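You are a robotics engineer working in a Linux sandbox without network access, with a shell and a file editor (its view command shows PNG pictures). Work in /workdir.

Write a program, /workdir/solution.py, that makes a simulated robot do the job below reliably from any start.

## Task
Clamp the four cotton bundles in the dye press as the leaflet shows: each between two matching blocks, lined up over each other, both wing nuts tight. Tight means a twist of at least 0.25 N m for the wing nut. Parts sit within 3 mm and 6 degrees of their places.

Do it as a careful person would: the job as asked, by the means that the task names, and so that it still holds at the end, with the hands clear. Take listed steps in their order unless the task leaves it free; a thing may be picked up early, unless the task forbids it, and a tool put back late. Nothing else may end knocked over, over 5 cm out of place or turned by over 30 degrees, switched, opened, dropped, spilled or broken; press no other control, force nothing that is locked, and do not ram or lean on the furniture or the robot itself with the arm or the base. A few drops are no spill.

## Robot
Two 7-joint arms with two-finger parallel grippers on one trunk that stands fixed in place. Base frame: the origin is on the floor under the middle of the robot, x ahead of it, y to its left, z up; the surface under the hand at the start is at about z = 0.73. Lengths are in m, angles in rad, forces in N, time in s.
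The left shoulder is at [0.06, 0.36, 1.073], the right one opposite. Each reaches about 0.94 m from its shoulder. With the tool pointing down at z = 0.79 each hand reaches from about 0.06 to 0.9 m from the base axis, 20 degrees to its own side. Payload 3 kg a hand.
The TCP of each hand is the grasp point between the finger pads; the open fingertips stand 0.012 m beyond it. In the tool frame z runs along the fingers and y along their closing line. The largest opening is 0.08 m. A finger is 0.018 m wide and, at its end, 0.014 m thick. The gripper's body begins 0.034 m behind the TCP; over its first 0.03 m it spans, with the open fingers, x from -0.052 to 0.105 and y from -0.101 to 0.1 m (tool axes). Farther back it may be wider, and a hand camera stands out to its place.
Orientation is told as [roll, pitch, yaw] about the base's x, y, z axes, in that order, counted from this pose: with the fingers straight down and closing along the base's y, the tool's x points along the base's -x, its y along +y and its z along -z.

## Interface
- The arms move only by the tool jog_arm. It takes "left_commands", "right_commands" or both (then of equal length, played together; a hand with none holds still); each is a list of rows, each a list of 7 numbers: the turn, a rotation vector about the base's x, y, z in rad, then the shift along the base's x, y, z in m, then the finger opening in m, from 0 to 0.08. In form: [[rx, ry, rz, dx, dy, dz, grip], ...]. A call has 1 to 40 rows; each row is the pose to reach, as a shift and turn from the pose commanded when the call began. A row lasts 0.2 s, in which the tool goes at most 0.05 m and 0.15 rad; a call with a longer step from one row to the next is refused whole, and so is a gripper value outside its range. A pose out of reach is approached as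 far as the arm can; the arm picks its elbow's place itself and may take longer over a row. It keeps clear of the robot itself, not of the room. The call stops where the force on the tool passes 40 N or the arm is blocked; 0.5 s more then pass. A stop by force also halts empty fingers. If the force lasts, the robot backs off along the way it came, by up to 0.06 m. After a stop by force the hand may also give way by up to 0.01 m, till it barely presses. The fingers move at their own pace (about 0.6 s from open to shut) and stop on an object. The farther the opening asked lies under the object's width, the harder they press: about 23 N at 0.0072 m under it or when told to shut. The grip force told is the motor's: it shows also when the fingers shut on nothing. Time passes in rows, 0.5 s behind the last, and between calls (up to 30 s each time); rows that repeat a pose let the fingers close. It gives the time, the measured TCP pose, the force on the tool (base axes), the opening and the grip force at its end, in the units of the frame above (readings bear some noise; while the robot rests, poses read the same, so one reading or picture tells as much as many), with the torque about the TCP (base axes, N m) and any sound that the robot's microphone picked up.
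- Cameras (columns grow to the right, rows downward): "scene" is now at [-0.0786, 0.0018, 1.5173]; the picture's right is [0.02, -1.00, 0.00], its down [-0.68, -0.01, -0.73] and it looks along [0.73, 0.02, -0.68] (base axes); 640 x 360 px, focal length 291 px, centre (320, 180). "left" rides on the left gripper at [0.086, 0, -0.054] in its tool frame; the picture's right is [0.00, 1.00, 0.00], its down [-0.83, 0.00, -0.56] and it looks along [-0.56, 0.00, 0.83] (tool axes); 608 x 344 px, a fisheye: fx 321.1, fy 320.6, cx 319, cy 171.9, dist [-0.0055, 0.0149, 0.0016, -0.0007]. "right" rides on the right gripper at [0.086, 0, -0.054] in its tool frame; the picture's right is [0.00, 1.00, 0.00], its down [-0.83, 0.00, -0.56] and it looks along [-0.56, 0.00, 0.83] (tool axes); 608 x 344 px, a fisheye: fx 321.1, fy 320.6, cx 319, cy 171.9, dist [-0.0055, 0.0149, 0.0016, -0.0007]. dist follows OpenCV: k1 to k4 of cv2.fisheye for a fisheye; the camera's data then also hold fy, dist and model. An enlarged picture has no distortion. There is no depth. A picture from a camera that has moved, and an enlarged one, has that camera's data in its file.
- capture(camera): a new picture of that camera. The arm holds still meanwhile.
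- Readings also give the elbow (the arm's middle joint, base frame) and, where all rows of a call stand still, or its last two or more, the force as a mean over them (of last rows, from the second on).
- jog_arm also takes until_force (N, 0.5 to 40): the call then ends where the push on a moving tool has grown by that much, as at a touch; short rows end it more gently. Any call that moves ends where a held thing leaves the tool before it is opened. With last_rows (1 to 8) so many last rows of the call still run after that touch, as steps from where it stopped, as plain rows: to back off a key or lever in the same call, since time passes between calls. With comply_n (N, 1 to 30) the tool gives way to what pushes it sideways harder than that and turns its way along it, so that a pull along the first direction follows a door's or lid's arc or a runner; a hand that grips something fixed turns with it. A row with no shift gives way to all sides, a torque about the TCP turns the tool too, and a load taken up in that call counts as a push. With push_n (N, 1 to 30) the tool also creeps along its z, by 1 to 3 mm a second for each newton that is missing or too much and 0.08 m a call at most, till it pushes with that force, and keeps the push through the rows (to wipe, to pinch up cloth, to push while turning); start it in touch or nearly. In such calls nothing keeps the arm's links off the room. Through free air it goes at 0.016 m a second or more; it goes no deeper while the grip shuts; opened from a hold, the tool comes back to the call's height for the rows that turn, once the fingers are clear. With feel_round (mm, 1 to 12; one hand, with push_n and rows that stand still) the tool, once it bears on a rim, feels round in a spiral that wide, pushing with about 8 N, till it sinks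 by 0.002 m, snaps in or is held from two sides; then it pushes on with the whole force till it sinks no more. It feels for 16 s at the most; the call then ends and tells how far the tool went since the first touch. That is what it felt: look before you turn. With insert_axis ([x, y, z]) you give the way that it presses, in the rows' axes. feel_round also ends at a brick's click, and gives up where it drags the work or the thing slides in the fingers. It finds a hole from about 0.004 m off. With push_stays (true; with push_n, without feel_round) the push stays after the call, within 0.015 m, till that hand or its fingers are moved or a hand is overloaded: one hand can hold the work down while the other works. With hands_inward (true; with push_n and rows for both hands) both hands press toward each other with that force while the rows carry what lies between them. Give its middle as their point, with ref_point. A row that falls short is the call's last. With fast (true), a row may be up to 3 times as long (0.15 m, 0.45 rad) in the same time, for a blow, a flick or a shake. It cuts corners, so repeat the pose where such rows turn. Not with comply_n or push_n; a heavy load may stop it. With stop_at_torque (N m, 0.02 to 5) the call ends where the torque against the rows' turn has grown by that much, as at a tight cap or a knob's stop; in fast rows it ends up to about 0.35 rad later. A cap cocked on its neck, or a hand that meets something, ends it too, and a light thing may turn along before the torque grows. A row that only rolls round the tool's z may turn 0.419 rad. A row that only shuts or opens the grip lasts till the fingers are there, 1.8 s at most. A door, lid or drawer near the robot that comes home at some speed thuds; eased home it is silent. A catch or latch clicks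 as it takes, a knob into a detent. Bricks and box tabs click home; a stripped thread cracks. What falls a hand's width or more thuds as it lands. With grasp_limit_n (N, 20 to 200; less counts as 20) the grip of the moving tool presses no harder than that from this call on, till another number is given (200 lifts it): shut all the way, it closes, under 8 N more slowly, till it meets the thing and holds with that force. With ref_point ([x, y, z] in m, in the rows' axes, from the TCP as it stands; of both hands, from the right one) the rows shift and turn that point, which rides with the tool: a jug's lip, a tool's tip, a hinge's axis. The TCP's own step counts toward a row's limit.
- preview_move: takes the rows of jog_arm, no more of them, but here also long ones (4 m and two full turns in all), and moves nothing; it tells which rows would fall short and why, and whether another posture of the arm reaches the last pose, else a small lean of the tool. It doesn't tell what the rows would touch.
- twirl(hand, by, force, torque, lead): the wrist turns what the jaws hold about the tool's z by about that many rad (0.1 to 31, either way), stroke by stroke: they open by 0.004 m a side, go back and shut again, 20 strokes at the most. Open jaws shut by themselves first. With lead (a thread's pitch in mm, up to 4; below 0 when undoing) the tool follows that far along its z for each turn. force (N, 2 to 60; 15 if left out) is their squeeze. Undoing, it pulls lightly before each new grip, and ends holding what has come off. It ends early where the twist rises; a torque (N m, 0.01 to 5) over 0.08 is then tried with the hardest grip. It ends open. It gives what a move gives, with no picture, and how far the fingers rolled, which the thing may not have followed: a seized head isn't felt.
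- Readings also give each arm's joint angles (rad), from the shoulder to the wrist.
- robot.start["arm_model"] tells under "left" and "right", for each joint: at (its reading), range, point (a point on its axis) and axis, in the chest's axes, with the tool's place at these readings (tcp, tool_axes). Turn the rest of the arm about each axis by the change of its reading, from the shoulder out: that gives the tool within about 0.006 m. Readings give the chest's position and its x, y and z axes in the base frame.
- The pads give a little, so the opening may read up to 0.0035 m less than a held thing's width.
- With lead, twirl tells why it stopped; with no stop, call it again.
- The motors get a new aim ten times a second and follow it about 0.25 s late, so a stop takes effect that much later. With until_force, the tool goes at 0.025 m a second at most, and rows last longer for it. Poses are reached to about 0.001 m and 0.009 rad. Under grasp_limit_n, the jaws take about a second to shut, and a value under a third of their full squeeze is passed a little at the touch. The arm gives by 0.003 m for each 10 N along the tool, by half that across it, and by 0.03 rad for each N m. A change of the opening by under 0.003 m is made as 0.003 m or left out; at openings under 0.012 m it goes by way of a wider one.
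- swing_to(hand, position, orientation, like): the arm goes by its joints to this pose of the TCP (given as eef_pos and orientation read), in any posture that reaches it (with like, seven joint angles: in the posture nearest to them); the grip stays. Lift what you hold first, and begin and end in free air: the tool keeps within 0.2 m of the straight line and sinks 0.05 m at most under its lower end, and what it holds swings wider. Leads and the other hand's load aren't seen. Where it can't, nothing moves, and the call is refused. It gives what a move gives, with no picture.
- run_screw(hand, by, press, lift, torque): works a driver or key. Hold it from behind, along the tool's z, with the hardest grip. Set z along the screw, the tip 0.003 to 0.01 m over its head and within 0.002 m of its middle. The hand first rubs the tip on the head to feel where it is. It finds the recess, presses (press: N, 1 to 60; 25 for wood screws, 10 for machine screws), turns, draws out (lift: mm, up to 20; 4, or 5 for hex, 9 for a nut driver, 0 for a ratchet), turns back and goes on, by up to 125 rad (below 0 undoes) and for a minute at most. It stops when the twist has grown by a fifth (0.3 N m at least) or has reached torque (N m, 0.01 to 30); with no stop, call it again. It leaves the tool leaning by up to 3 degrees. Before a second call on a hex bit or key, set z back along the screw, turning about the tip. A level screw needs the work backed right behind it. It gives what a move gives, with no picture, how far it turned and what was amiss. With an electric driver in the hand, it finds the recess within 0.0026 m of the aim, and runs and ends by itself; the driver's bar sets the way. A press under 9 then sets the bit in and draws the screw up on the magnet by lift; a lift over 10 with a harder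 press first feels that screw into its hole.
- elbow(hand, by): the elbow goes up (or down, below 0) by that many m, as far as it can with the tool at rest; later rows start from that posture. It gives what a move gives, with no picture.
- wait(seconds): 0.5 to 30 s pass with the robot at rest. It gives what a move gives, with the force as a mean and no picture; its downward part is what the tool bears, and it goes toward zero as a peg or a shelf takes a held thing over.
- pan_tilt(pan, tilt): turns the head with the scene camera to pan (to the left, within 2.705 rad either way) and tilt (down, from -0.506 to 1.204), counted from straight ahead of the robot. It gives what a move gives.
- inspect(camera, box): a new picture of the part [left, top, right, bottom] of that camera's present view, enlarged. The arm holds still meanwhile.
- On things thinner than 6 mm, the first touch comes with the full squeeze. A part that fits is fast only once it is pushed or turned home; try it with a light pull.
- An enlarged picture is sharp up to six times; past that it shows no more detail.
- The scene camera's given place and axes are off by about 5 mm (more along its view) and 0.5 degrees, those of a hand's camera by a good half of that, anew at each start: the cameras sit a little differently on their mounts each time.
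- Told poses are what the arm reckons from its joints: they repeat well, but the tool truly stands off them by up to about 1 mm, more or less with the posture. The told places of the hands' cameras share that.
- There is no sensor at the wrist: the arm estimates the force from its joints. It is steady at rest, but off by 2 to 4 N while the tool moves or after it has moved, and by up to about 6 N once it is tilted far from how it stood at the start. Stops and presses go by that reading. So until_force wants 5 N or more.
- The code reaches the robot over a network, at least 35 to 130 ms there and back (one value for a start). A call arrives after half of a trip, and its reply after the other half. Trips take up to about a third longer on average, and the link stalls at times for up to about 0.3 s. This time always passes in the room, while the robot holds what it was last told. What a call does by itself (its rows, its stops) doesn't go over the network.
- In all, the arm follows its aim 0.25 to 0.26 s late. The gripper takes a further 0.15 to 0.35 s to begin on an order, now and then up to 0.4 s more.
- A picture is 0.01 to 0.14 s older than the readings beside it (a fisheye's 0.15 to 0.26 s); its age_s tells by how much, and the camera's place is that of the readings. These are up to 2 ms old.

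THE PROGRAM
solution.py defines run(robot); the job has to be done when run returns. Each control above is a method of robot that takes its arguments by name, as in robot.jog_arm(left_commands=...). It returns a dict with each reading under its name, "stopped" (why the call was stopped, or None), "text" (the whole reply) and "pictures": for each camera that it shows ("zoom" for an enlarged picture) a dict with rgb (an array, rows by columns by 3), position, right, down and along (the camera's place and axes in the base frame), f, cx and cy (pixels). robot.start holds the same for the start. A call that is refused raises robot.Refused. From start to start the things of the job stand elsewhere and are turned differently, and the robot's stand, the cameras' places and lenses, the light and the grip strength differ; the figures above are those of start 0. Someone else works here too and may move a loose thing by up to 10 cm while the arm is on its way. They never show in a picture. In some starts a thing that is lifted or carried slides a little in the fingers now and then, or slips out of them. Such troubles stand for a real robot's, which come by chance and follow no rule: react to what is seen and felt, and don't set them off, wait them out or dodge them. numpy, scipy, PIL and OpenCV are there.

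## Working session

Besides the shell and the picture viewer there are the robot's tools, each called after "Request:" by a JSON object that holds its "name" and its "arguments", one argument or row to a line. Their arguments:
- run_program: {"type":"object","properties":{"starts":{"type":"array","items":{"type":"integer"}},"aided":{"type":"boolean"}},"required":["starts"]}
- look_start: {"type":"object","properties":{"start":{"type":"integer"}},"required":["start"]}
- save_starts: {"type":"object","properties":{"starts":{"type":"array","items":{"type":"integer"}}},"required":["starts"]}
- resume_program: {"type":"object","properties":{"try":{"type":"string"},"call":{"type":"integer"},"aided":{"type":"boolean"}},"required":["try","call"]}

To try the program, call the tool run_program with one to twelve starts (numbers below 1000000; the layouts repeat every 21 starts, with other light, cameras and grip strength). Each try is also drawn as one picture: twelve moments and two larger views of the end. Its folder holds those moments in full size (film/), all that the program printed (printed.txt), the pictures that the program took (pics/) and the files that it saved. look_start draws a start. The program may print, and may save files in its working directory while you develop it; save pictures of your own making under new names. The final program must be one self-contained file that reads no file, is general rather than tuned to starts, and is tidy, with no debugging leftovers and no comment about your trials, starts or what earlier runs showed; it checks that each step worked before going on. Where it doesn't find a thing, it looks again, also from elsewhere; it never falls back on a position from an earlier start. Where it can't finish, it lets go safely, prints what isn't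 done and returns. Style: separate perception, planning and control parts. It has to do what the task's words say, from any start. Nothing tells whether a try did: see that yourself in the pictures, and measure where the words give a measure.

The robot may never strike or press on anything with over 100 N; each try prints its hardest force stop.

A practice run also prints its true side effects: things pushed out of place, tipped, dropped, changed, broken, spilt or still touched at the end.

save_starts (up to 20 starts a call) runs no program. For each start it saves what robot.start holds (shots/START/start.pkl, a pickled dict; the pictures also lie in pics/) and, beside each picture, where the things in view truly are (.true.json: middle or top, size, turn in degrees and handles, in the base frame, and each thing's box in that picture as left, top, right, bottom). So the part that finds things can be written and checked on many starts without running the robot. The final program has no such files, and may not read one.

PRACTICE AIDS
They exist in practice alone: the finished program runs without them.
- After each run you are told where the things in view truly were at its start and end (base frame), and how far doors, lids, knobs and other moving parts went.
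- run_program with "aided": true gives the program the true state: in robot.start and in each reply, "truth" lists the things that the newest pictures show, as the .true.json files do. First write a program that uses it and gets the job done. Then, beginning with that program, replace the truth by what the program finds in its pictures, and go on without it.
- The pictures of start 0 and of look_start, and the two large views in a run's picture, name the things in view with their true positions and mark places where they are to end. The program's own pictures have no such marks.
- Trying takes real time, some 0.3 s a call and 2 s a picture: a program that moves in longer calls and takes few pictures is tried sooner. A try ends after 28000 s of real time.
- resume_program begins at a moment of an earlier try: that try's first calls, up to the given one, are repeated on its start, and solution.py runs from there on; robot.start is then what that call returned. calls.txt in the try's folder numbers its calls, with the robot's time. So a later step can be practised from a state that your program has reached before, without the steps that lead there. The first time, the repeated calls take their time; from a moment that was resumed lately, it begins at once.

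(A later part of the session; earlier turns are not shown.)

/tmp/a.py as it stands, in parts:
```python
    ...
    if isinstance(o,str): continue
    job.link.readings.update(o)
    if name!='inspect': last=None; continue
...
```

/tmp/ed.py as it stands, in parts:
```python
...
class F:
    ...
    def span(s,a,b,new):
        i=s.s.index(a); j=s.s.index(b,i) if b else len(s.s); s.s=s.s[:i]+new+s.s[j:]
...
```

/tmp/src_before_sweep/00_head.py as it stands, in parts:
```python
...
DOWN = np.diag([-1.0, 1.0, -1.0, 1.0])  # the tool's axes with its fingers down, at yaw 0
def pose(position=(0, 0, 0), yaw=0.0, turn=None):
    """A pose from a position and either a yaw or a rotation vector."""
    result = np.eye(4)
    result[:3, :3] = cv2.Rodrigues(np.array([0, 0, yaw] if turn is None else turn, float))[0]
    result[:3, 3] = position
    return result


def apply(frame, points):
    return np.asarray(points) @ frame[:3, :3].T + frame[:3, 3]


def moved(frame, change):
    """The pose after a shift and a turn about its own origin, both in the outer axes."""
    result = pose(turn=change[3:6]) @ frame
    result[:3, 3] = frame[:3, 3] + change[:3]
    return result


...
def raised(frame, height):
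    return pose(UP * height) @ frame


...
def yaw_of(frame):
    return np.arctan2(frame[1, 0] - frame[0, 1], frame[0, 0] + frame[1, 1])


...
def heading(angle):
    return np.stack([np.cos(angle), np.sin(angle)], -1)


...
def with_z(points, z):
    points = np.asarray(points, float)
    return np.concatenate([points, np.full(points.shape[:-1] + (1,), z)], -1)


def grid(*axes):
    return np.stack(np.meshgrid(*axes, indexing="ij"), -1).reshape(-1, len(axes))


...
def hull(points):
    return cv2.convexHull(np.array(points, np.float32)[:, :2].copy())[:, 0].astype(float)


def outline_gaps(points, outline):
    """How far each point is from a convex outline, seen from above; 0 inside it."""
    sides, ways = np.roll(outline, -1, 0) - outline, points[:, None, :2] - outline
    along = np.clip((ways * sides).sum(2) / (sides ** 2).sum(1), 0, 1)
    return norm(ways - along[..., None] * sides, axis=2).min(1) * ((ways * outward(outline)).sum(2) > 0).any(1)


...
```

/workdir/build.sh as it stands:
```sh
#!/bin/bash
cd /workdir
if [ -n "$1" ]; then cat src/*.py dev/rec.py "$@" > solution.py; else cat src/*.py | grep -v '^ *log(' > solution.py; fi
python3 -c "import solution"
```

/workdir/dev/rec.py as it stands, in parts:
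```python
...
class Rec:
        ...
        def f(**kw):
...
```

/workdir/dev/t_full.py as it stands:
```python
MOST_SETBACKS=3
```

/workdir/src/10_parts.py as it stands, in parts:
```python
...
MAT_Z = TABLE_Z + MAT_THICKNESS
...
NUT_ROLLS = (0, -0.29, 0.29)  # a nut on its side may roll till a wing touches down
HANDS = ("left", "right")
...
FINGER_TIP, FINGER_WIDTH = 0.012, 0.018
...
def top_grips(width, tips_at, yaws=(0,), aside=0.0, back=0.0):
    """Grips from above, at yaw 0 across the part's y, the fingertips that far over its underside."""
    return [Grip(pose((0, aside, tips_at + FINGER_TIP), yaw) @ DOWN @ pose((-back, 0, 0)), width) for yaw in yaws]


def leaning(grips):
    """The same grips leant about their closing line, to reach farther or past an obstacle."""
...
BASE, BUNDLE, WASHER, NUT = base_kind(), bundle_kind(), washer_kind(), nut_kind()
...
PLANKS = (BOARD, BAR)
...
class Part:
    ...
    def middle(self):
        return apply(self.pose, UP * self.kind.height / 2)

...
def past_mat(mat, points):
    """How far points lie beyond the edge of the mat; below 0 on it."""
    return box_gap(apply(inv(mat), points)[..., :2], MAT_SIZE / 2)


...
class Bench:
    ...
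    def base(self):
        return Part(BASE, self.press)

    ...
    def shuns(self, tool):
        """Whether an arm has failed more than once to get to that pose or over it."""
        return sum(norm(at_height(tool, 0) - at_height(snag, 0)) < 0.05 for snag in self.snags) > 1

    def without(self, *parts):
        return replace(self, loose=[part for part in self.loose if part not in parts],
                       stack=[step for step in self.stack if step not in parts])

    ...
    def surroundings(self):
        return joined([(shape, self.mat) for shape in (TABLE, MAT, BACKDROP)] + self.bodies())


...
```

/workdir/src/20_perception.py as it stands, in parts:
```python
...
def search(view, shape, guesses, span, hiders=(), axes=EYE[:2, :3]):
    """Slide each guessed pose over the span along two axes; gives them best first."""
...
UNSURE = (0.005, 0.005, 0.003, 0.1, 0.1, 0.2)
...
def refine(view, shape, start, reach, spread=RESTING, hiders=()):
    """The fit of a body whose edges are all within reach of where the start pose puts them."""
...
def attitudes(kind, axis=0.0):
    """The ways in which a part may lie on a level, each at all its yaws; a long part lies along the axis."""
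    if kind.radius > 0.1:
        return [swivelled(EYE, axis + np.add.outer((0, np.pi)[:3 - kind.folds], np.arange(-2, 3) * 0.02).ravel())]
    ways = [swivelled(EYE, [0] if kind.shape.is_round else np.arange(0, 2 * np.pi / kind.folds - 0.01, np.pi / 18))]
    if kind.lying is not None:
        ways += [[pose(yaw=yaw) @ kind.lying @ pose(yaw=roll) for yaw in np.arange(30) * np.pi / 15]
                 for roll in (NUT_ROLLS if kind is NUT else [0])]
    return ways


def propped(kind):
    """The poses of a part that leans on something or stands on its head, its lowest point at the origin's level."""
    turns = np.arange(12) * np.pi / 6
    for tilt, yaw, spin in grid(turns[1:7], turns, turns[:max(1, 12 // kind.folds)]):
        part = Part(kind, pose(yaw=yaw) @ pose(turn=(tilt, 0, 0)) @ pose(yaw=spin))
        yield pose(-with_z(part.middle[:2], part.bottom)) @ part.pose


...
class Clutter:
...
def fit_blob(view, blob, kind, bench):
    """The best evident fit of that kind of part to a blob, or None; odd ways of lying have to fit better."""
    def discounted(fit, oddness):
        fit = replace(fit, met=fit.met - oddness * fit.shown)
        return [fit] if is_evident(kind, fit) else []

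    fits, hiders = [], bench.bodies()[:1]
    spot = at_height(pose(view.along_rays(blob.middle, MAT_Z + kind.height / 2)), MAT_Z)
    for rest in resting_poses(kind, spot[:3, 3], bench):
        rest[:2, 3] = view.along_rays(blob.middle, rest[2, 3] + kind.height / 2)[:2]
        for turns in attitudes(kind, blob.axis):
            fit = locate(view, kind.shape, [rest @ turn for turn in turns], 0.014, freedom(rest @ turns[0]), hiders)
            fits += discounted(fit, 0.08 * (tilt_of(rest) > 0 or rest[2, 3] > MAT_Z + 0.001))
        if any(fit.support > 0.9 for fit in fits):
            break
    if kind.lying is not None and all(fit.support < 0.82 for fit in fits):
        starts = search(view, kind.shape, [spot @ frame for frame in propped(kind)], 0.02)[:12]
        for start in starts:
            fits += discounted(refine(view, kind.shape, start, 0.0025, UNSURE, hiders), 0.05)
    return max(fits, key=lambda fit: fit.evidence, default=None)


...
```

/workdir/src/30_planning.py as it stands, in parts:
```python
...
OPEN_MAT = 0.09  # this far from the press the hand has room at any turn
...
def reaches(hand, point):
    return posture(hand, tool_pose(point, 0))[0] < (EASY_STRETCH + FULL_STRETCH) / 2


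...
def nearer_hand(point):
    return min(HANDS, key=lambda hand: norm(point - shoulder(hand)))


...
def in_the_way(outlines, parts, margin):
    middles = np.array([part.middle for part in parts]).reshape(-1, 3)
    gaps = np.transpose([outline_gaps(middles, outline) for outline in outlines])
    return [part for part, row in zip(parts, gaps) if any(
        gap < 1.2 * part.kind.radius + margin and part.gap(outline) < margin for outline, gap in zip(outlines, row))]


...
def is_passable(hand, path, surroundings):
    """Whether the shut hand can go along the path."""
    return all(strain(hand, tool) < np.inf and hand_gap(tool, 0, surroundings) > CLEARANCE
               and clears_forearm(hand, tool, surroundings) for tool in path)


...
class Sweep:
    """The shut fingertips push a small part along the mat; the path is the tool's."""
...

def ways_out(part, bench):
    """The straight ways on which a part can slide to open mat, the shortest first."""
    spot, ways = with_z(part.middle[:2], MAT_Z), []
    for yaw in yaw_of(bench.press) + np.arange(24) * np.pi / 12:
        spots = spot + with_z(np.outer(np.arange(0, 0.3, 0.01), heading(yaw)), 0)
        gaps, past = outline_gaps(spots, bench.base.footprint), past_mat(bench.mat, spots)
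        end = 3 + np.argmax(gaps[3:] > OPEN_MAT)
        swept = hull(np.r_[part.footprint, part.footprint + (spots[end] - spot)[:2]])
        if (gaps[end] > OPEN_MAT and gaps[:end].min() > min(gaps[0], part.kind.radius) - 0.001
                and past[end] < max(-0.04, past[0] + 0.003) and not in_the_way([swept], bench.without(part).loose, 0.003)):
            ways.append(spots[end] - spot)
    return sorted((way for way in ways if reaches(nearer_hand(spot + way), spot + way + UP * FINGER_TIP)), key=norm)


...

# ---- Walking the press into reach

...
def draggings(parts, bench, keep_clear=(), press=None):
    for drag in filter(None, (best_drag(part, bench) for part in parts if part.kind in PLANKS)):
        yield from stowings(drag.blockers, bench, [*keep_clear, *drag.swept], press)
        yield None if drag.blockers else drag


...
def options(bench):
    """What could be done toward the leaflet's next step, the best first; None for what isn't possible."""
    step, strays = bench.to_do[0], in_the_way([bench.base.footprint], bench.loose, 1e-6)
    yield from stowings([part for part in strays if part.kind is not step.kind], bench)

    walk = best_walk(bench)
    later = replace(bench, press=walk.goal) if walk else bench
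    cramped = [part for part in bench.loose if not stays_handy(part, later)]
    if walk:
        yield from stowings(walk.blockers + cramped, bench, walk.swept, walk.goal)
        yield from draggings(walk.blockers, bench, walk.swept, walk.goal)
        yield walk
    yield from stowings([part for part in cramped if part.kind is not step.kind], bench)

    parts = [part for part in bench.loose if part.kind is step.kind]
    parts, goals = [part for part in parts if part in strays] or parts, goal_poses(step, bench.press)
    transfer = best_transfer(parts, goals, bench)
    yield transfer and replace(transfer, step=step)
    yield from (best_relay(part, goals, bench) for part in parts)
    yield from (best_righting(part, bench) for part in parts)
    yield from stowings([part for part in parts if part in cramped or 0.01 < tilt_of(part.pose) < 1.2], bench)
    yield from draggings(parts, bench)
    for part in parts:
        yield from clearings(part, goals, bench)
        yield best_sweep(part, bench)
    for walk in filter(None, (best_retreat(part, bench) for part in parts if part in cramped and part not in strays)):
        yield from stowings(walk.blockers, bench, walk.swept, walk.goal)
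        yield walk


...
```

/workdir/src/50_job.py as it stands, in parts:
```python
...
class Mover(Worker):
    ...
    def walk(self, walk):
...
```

View /tmp/s.png

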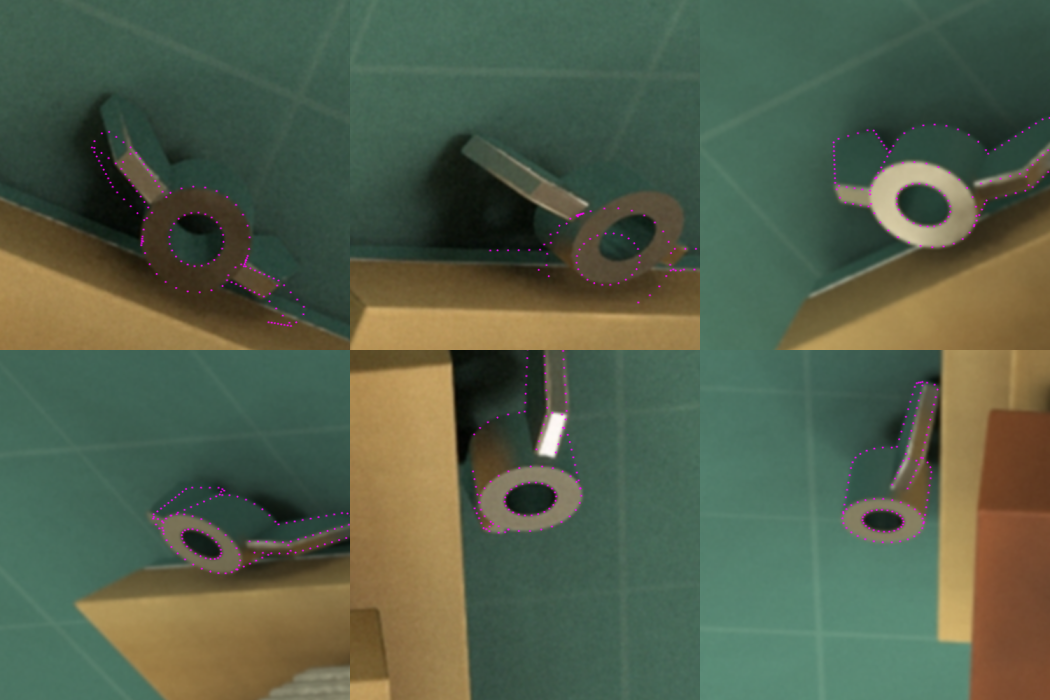

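```bash
cd /workdir && PYTHONPATH=dev python - <<'E'
from ed import F
with F('20') as f:
    f('''    """The poses of a part that leans on something or stands on its head, its lowest point at the origin's level."""''',
      '''    """The poses of a part that leans on something in any way, with its lowest point at the origin's level."""''')
    f('''                 for roll in (NUT_ROLLS if kind is NUT else [0])]
''','''                 for roll in (NUT_ROLLS if kind is NUT else [0])]
    if kind is NUT:
        ways.append([raised(frame @ DOWN, kind.height) for frame in ways[0]])
''')
    f('''        starts = search(view, kind.shape, [spot @ frame for frame in propped(kind)], 0.02)[:12]
        for start in starts:
            fits += discounted(refine(view, kind.shape, start, 0.0025, UNSURE, hiders), 0.05)
''','''        rough = search(view, kind.shape, [spot @ frame for frame in propped(kind)], 0.024)[:10]
        guesses = [moved(frame, (0, 0, 0, *turn)) for frame in rough for turn in grid(*[(-0.18, 0, 0.18)] * 3)]
        for start in search(view, kind.shape, guesses, 0.005)[:6]:
            fits += discounted(refine(view, kind.shape, start, 0.0015, UNSURE, hiders), 0.12)
''')
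with F('30') as f:
    f.span('def ways_out(','# ---- Walking the press','''def ways_out(part, bench, keep_clear):
    """The straight ways on which a part can slide to open mat that is in reach."""
    spot = with_z(part.middle[:2], MAT_Z + FINGER_TIP)
    for yaw in yaw_of(bench.press) + np.arange(24) * np.pi / 12:
        spots = spot + with_z(np.outer(np.arange(0, 0.3, 0.01), heading(yaw)), 0)
        gaps, past = outline_gaps(spots, bench.base.footprint), past_mat(bench.mat, spots)
        is_open = np.all([gaps > OPEN_MAT] + [outline_gaps(spots, outline) > OPEN_MAT / 2 for outline in keep_clear], 0)
        end = 3 + np.argmax(is_open[3:])
        swept = hull(np.r_[part.footprint, part.footprint + (spots[end] - spot)[:2]])
        if (is_open[end] and gaps[:end].min() > min(gaps[0], part.kind.radius) - 0.001
                and past[end] < max(-0.04, past[0] + 0.003) and reaches(nearer_hand(spots[end]), spots[end])
                and not in_the_way([swept], bench.without(part).loose, 0.003)):
            yield spots[end] - spot


def best_sweep(part, bench, keep_clear=()):
    """The shortest sweep to open mat that meets a part most squarely; None if the fingers can't get behind it."""
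    if part.kind in PLANKS or abs(part.bottom - MAT_Z) > 0.005:
        return None
    everything, others = bench.surroundings(), bench.without(part).surroundings()
    upright = top_grips(0, 0.001, np.arange(4) * np.pi / 2)
    ways = sorted(ways_out(part, bench, keep_clear), key=norm)
    for aside, way in product(sorted(np.arange(-3, 4) * 0.005, key=abs), ways):
        frame = pose(with_z(part.middle[:2], MAT_Z), np.arctan2(way[1], way[0]))
        back = apply(inv(frame), with_z(part.footprint, 0))[:, 0].min()
        for hand, push in product(HANDS, upright + leaning(upright)):
            path = [frame @ pose((back + x, aside, 0)) @ push.tool for x in np.arange(-0.022, norm(way), 0.015)]
            if (not bench.shuns(path[0]) and is_passable(hand, path[:1], everything)
                    and is_passable(hand, path, others)):
                return Sweep(part, hand, path)
    return None


''')
    f('''        yield from draggings(walk.blockers, bench, walk.swept, walk.goal)
''','''        yield from draggings(walk.blockers, bench, walk.swept, walk.goal)
        yield from (best_sweep(part, bench, walk.swept) for part in walk.blockers)
''')
E
./build.sh dev/t_full.py; sed -i "s/    job.link.readings.update(o)/    job.link.readings.update(o)/" /tmp/a.py; python /tmp/a.py | grep -v "0.00/1 " | cut -c1-130; grep -n "attitudes" src/*.py; cat dev/ed.py | head -30
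```

```text
566 scene []
569 right [(array([ 0.681, -0.095]), 3.2)]
   570 0.95/168 [ 0.6765 -0.0916  0.7518] 179.49848698971087 bottom 0.0017965615196712248 0.8s
SWEEP wing nut left (0.663 -0.050 0.754 y0 t21)->(0.665 -0.200 0.754 y0 t21) 0.3550124168395996
573 right [(array([ 0.681, -0.099]), 4.0), (array([ 0.682, -0.072]), 3.0)]
   574 0.90/137 [ 0.6783 -0.0906  0.7491] 179.03688631698853 bottom -0.0009885216767078209 2.5s
SWEEP wing nut left (0.660 -0.049 0.754 y0 t21)->(0.662 -0.199 0.754 y0 t21) 0.5383031368255615
   574 0.87/137 [ 0.6783 -0.0906  0.7491] 179.20263244297513 bottom -0.0009094342385603804 2.4s
SWEEP wing nut left (0.660 -0.049 0.754 y0 t21)->(0.662 -0.199 0.754 y0 t21) 0.5218954086303711
579 left [(array([ 0.68 , -0.108]), 5.0)]
   580 0.93/153 [ 0.6763 -0.0902  0.7516] 179.67502018854714 bottom 0.0016851130734648612 0.8s
SWEEP wing nut left (0.663 -0.049 0.754 y0 t21)->(0.665 -0.198 0.754 y0 t21) 0.3616063594818115
583 left [(array([ 0.682, -0.122]), 4.0)]
   584 0.83/151 [ 0.6761 -0.0913  0.7498] 179.85233303385925 bottom -0.00016330438826750449 2.6s
SWEEP wing nut left (0.663 -0.049 0.754 y0 t21)->(0.665 -0.199 0.754 y0 t21) 0.3448300361633301
589 right [(array([0.666, 0.481]), 6.6), (array([ 0.669, -0.086]), 6.0), (array([0.553, 0.538]), 4.0), (array([ 0.674, -0.106]), 3
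   591 0.98/92 [ 0.6775 -0.0909  0.7504] 178.93636367251355 bottom 0.0004897497759278613 0.7s
SWEEP wing nut left (0.664 -0.049 0.754 y0 t21)->(0.666 -0.199 0.754 y0 t21) 0.33466196060180664
   591 0.86/92 [ 0.6778 -0.0914  0.7515] 178.82831441843553 bottom 0.0015714595117320984 5.7s
SWEEP wing nut left (0.665 -0.049 0.754 y0 t21)->(0.666 -0.199 0.754 y0 t21) 0.33642029762268066
   593 0.81/91 [ 0.6777 -0.0913  0.7515] 178.69398381445865 bottom 0.001617034420781982 5.0s
SWEEP wing nut left (0.665 -0.049 0.754 y0 t21)->(0.666 -0.199 0.754 y0 t21) 0.3317141532897949
   593 0.81/92 [ 0.6778 -0.0915  0.752 ] 178.42717617322174 bottom 0.002070054887675865 5.6s
SWEEP wing nut left (0.665 -0.049 0.754 y0 t21)->(0.666 -0.199 0.754 y0 t21) 0.3327007293701172
543 stray 0.88/51 [0.0 0.0 0.0] [-0.0 -0.0 0.0]
None
597 right [(array([ 0.674, -0.062]), 8.0), (array([ 0.677, -0.1  ]), 4.4), (array([0.554, 0.525]), 4.0), (array([0.555, 0.445]), 3
   598 0.94/131 [ 0.678  -0.0894  0.7493] 179.46345830131168 bottom -0.0007384421624030413 0.7s
SWEEP wing nut left (0.665 -0.047 0.754 y0 t21)->(0.667 -0.197 0.754 y0 t21) 0.3293335437774658
   598 0.82/131 [ 0.678  -0.0895  0.7493] 179.47034099417644 bottom -0.0006764413492742483 4.9s
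SWEEP wing nut left (0.665 -0.048 0.754 y0 t21)->(0.667 -0.198 0.754 y0 t21) 0.32172179222106934
   598 0.94/131 [ 0.678  -0.0896  0.7494] 179.46705874979548 bottom -0.0006354476548778853 0.7s
SWEEP wing nut left (0.665 -0.048 0.754 y0 t21)->(0.667 -0.198 0.754 y0 t21) 0.3246614933013916
605 left [(array([ 0.573, -0.453]), 2.8)]
543 stray 0.59/44 [0.0 0.0 0.0] [0.0 -0.0 0.0]
None
610 left [(array([ 0.675, -0.131]), 8.0), (array([ 0.679, -0.11 ]), 3.0), (array([ 0.574, -0.453]), 2.8)]
   611 0.91/122 [ 0.676  -0.0931  0.7489] 179.32464039684209 bottom -0.0010831372720969679 0.8s
SWEEP wing nut left (0.663 -0.051 0.754 y0 t21)->(0.665 -0.201 0.754 y0 t21) 0.33388423919677734
   611 0.96/124 [ 0.6761 -0.0936  0.7487] 179.26202579117432 bottom -0.0012785096148850705 0.7s
SWEEP wing nut left (0.663 -0.052 0.754 y0 t21)->(0.665 -0.202 0.754 y0 t21) 0.327495813369751
617 right [(array([0.576, 0.343]), 8.6), (array([0.561, 0.376]), 7.2), (array([0.572, 0.362]), 4.2), (array([0.554, 0.514]), 4.0),
543 stray 0.89/57 [0.0 0.0 0.0] [0.0 0.0 -0.0]
None
MOVE wing nut right g9 (0.603 -0.191 0.747 y-18 t89)->(0.601 -0.203 0.752 y59 t32)
src/20_perception.py:260:def attitudes(kind, axis=0.0):
src/20_perception.py:387:        for turns in attitudes(kind, blob.axis):
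src/20_perception.py:406:        for turns in attitudes(kind)[:2]:
def sub(s,a,b):
    assert a in s,a
    return s.replace(a,b)
class F:
    def __init__(s,n):
        import glob
        s.p=glob.glob('/workdir/src/%s*'%n)[0] if '/' not in n else n
    def __enter__(s): s.s=open(s.p).read(); return s
    def __call__(s,a,b):
        assert s.s.count(a)==1,(s.s.count(a),a); s.s=s.s.replace(a,b)
    def span(s,a,b,new):
        i=s.s.index(a); j=s.s.index(b,i) if b else len(s.s); s.s=s.s[:i]+new+s.s[j:]
    def __exit__(s,e,*a):
        if e is None: open(s.p,'w').write(s.s)
```

```bash
cd /workdir && ls && cat build.sh && ls dev && wc -l src/*.py && cat dev/t_walk.py dev/t_full.py && diff -r /tmp/src_before_sweep src | head -400
```

```text
build.sh
dev
pics
runs
shots
solution.py
src
start0
#!/bin/bash
cd /workdir
if [ -n "$1" ]; then cat src/*.py dev/rec.py "$@" > solution.py; else cat src/*.py | grep -v '^ *log(' > solution.py; fi
python3 -c "import solution"
base0.py
bias.py
calib_10.pkl
calib_42.pkl
calib_45.pkl
calib_48.pkl
calib_49.pkl
calib_64.pkl
calib_65.pkl
calib_67.pkl
calib_72.pkl
calib_85.pkl
calib_91.pkl
calib_test.py
calls.py
core0.py
curve.py
drop_sim.py
ed.py
final_fit.py
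final_v1.py
fk.py
grab_views.py
lights.py
measure.py
measure2.py
plan_sim.py
queue.txt
rec.py
replay.py
resid.py
sheet.py
side.py
src_062
src_before_wind
stats.py
t_fric.py
t_full.py
t_level.py
t_obs.py
t_push.py
t_right.py
t_short.py
t_stack.py
t_survey.py
t_thread.py
t_walk.py
t_watch.py
t_x.py
tq.py
trace.py
ty.py
v_survey.py
x5.pkl
   236 src/00_head.py
   349 src/10_parts.py
   670 src/20_perception.py
   673 src/30_planning.py
   181 src/40_control.py
   424 src/50_job.py
  2533 total
MOST_SETBACKS=3
_na=next_action; _done=set()
def next_action(bench):
    n=len(bench.stack)
    if n in (5,12,15,17) and n not in _done:
        _done.add(n)
        ws=[w for w in single_strides(bench) if not w.blockers and awkwardness(w.goal,bench)<=max(2,awkwardness(bench.press,bench))
            and abs(abs(yaw_of(w.goal))-np.pi/2)<0.3 and abs(w.goal[1,3])<0.06 and all(stays_handy(p,replace(bench,press=w.goal)) for p in bench.loose)]
        print('forced',n,len(ws))
        if ws: return max(ws,key=lambda w:w.cost+5*abs(wrap(yaw_of(w.goal)-yaw_of(bench.press))))
    return _na(bench)
MOST_SETBACKS=3
diff -r /tmp/src_before_sweep/10_parts.py src/10_parts.py
86,87c86,90
<     """A part that lies on its side, turned about its own axis till its x is level."""
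<     return frame @ pose(yaw=wrap(-np.arctan2(frame[2, 0], frame[2, 1]), np.pi) * is_on_side(frame))
---
>     """A part that lies on its side, turned till its x is level, and its axis too unless that dips much."""
>     if not is_on_side(frame):
>         return frame
>     frame = frame @ pose(yaw=wrap(-np.arctan2(frame[2, 0], frame[2, 1]), np.pi))
>     return frame @ pose(turn=(np.clip(frame[2, 2] / frame[2, 1], -0.1, 0.1), 0, 0))
diff -r /tmp/src_before_sweep/20_perception.py src/20_perception.py
267a268,269
>     if kind is NUT:
>         ways.append([raised(frame @ DOWN, kind.height) for frame in ways[0]])
270a273,280
> def propped(kind):
>     """The poses of a part that leans on something in any way, with its lowest point at the origin's level."""
>     turns = np.arange(12) * np.pi / 6
>     for tilt, yaw, spin in grid(turns[1:7], turns, turns[:max(1, 12 // kind.folds)]):
>         part = Part(kind, pose(yaw=yaw) @ pose(turn=(tilt, 0, 0)) @ pose(yaw=spin))
>         yield pose(-with_z(part.middle[:2], part.bottom)) @ part.pose
> 
> 
368c378,382
<     """The best fit of that kind of part to a blob; odd ways of lying have to fit better."""
---
>     """The best evident fit of that kind of part to a blob, or None; odd ways of lying have to fit better."""
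>     def discounted(fit, oddness):
>         fit = replace(fit, met=fit.met - oddness * fit.shown)
>         return [fit] if is_evident(kind, fit) else []
> 
370c384,385
<     for rest in resting_poses(kind, view.along_rays(blob.middle, MAT_Z + kind.height / 2), bench):
---
>     spot = at_height(pose(view.along_rays(blob.middle, MAT_Z + kind.height / 2)), MAT_Z)
>     for rest in resting_poses(kind, spot[:3, 3], bench):
372d386
<         oddness = 0.08 * (tilt_of(rest) > 0 or rest[2, 3] > MAT_Z + 0.001)
375,376c389,390
<             fits.append(replace(fit, met=fit.met - oddness * fit.shown))
<         if max(fit.support for fit in fits) > 0.9:
---
>             fits += discounted(fit, 0.08 * (tilt_of(rest) > 0 or rest[2, 3] > MAT_Z + 0.001))
>         if any(fit.support > 0.9 for fit in fits):
378c392,397
<     return max(fits, key=lambda fit: fit.support)
---
>     if kind.lying is not None and all(fit.support < 0.82 for fit in fits):
>         rough = search(view, kind.shape, [spot @ frame for frame in propped(kind)], 0.024)[:10]
>         guesses = [moved(frame, (0, 0, 0, *turn)) for frame in rough for turn in grid(*[(-0.18, 0, 0.18)] * 3)]
>         for start in search(view, kind.shape, guesses, 0.005)[:6]:
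>             fits += discounted(refine(view, kind.shape, start, 0.0015, UNSURE, hiders), 0.12)
>     return max(fits, key=lambda fit: fit.evidence, default=None)
392c411,412
<     return Part(kind, best.pose) if best.support > 0.8 and best.shown > 55 else None
---
>     is_open = best.shown > 0.65 * len(kind.shape.visible(apply(inv(best.pose), view.eye)))
>     return Part(kind, best.pose) if is_open and best.support > 0.8 else None
605c625
<             found = [Part(kind, fit.pose) for kind, fit in fits.items() if is_evident(kind, fit)]
---
>             found = [Part(kind, fit.pose) for kind, fit in fits.items() if fit]
diff -r /tmp/src_before_sweep/30_planning.py src/30_planning.py
12a13
> OPEN_MAT = 0.09  # this far from the press the hand has room at any turn
338c339
< # ---- Dragging a plank that is too far off to be gripped
---
> # ---- Dragging and sweeping what can't be gripped where it lies
367a369,374
> def is_passable(hand, path, surroundings):
>     """Whether the shut hand can go along the path."""
>     return all(strain(hand, tool) < np.inf and hand_gap(tool, 0, surroundings) > CLEARANCE
>                and clears_forearm(hand, tool, surroundings) for tool in path)
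> 
> 
377,378c384
<         if not bench.shuns(path[0]) and all(strain(hand, tool) < np.inf and hand_gap(tool, 0, fixed) > CLEARANCE
<                                             and clears_forearm(hand, tool, fixed) for tool in path):
---
>         if not bench.shuns(path[0]) and is_passable(hand, path, fixed):
402a409,449
> @dataclass
> class Sweep:
>     """The shut fingertips push a small part along the mat; the path is the tool's."""
>     part: Part
>     hand: str
>     path: list
> 
> 
> def ways_out(part, bench, keep_clear):
>     """The straight ways on which a part can slide to open mat that is in reach."""
>     spot = with_z(part.middle[:2], MAT_Z + FINGER_TIP)
>     for yaw in yaw_of(bench.press) + np.arange(24) * np.pi / 12:
>         spots = spot + with_z(np.outer(np.arange(0, 0.3, 0.01), heading(yaw)), 0)
>         gaps, past = outline_gaps(spots, bench.base.footprint), past_mat(bench.mat, spots)
>         is_open = np.all([gaps > OPEN_MAT] + [outline_gaps(spots, outline) > OPEN_MAT / 2 for outline in keep_clear], 0)
>         end = 3 + np.argmax(is_open[3:])
>         swept = hull(np.r_[part.footprint, part.footprint + (spots[end] - spot)[:2]])
>         if (is_open[end] and gaps[:end].min() > min(gaps[0], part.kind.radius) - 0.001
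>                 and past[end] < max(-0.04, past[0] + 0.003) and reaches(nearer_hand(spots[end]), spots[end])
>                 and not in_the_way([swept], bench.without(part).loose, 0.003)):
>             yield spots[end] - spot
> 
> 
> def best_sweep(part, bench, keep_clear=()):
>     """The shortest sweep to open mat that meets a part most squarely; None if the fingers can't get behind it."""
>     if part.kind in PLANKS or abs(part.bottom - MAT_Z) > 0.005:
>         return None
>     everything, others = bench.surroundings(), bench.without(part).surroundings()
>     upright = top_grips(0, 0.001, np.arange(4) * np.pi / 2)
>     ways = sorted(ways_out(part, bench, keep_clear), key=norm)
>     for aside, way in product(sorted(np.arange(-3, 4) * 0.005, key=abs), ways):
>         frame = pose(with_z(part.middle[:2], MAT_Z), np.arctan2(way[1], way[0]))
>         back = apply(inv(frame), with_z(part.footprint, 0))[:, 0].min()
>         for hand, push in product(HANDS, upright + leaning(upright)):
>             path = [frame @ pose((back + x, aside, 0)) @ push.tool for x in np.arange(-0.022, norm(way), 0.015)]
>             if (not bench.shuns(path[0]) and is_passable(hand, path[:1], everything)
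>                     and is_passable(hand, path, others)):
>                 return Sweep(part, hand, path)
>     return None
> 
> 
587a635
>         yield from (best_sweep(part, bench, walk.swept) for part in walk.blockers)
598a647,649
>     for part in parts:
>         yield from clearings(part, goals, bench)
>         yield best_sweep(part, bench)
602,603d652
<     for part in parts:
<         yield from clearings(part, goals, bench)
diff -r /tmp/src_before_sweep/50_job.py src/50_job.py
142c142,143
<         part.pose = find_again(view, part, self.bench.bodies(), 0.02, yaws=(0, -0.45, 0.45) if kind is NUT else (0,))
---
>         yaws = 0.4 * np.arange(-3, 4) if kind is NUT else (0,)  # a nut spins as it tips upright
>         part.pose = find_again(view, part, self.bench.bodies(), 0.02, yaws=yaws)
158a160,170
>     def sweep(self, sweep):
>         part, start, end = sweep.part, sweep.path[0], sweep.path[-1]
>         arm = self.travel(sweep.hand, raised(start, HOVER), 0)
>         self.bench.loose.remove(part)
>         find_again(self.eyes.look_at(arm.hand, part.body), part, self.bench.bodies())
>         if not arm.feel(start):
>             arm.feel(end, force=12, creep=0)
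>         log("swept", arm.force, (arm.tool - end)[:3, 3] * 1000)
>         arm.move(raised(arm.aim, HOVER), step=0.02)
>         self.seek_missing()
> 
387a400,401
>             elif isinstance(action, Sweep):
>                 fitter.sweep(action)
```

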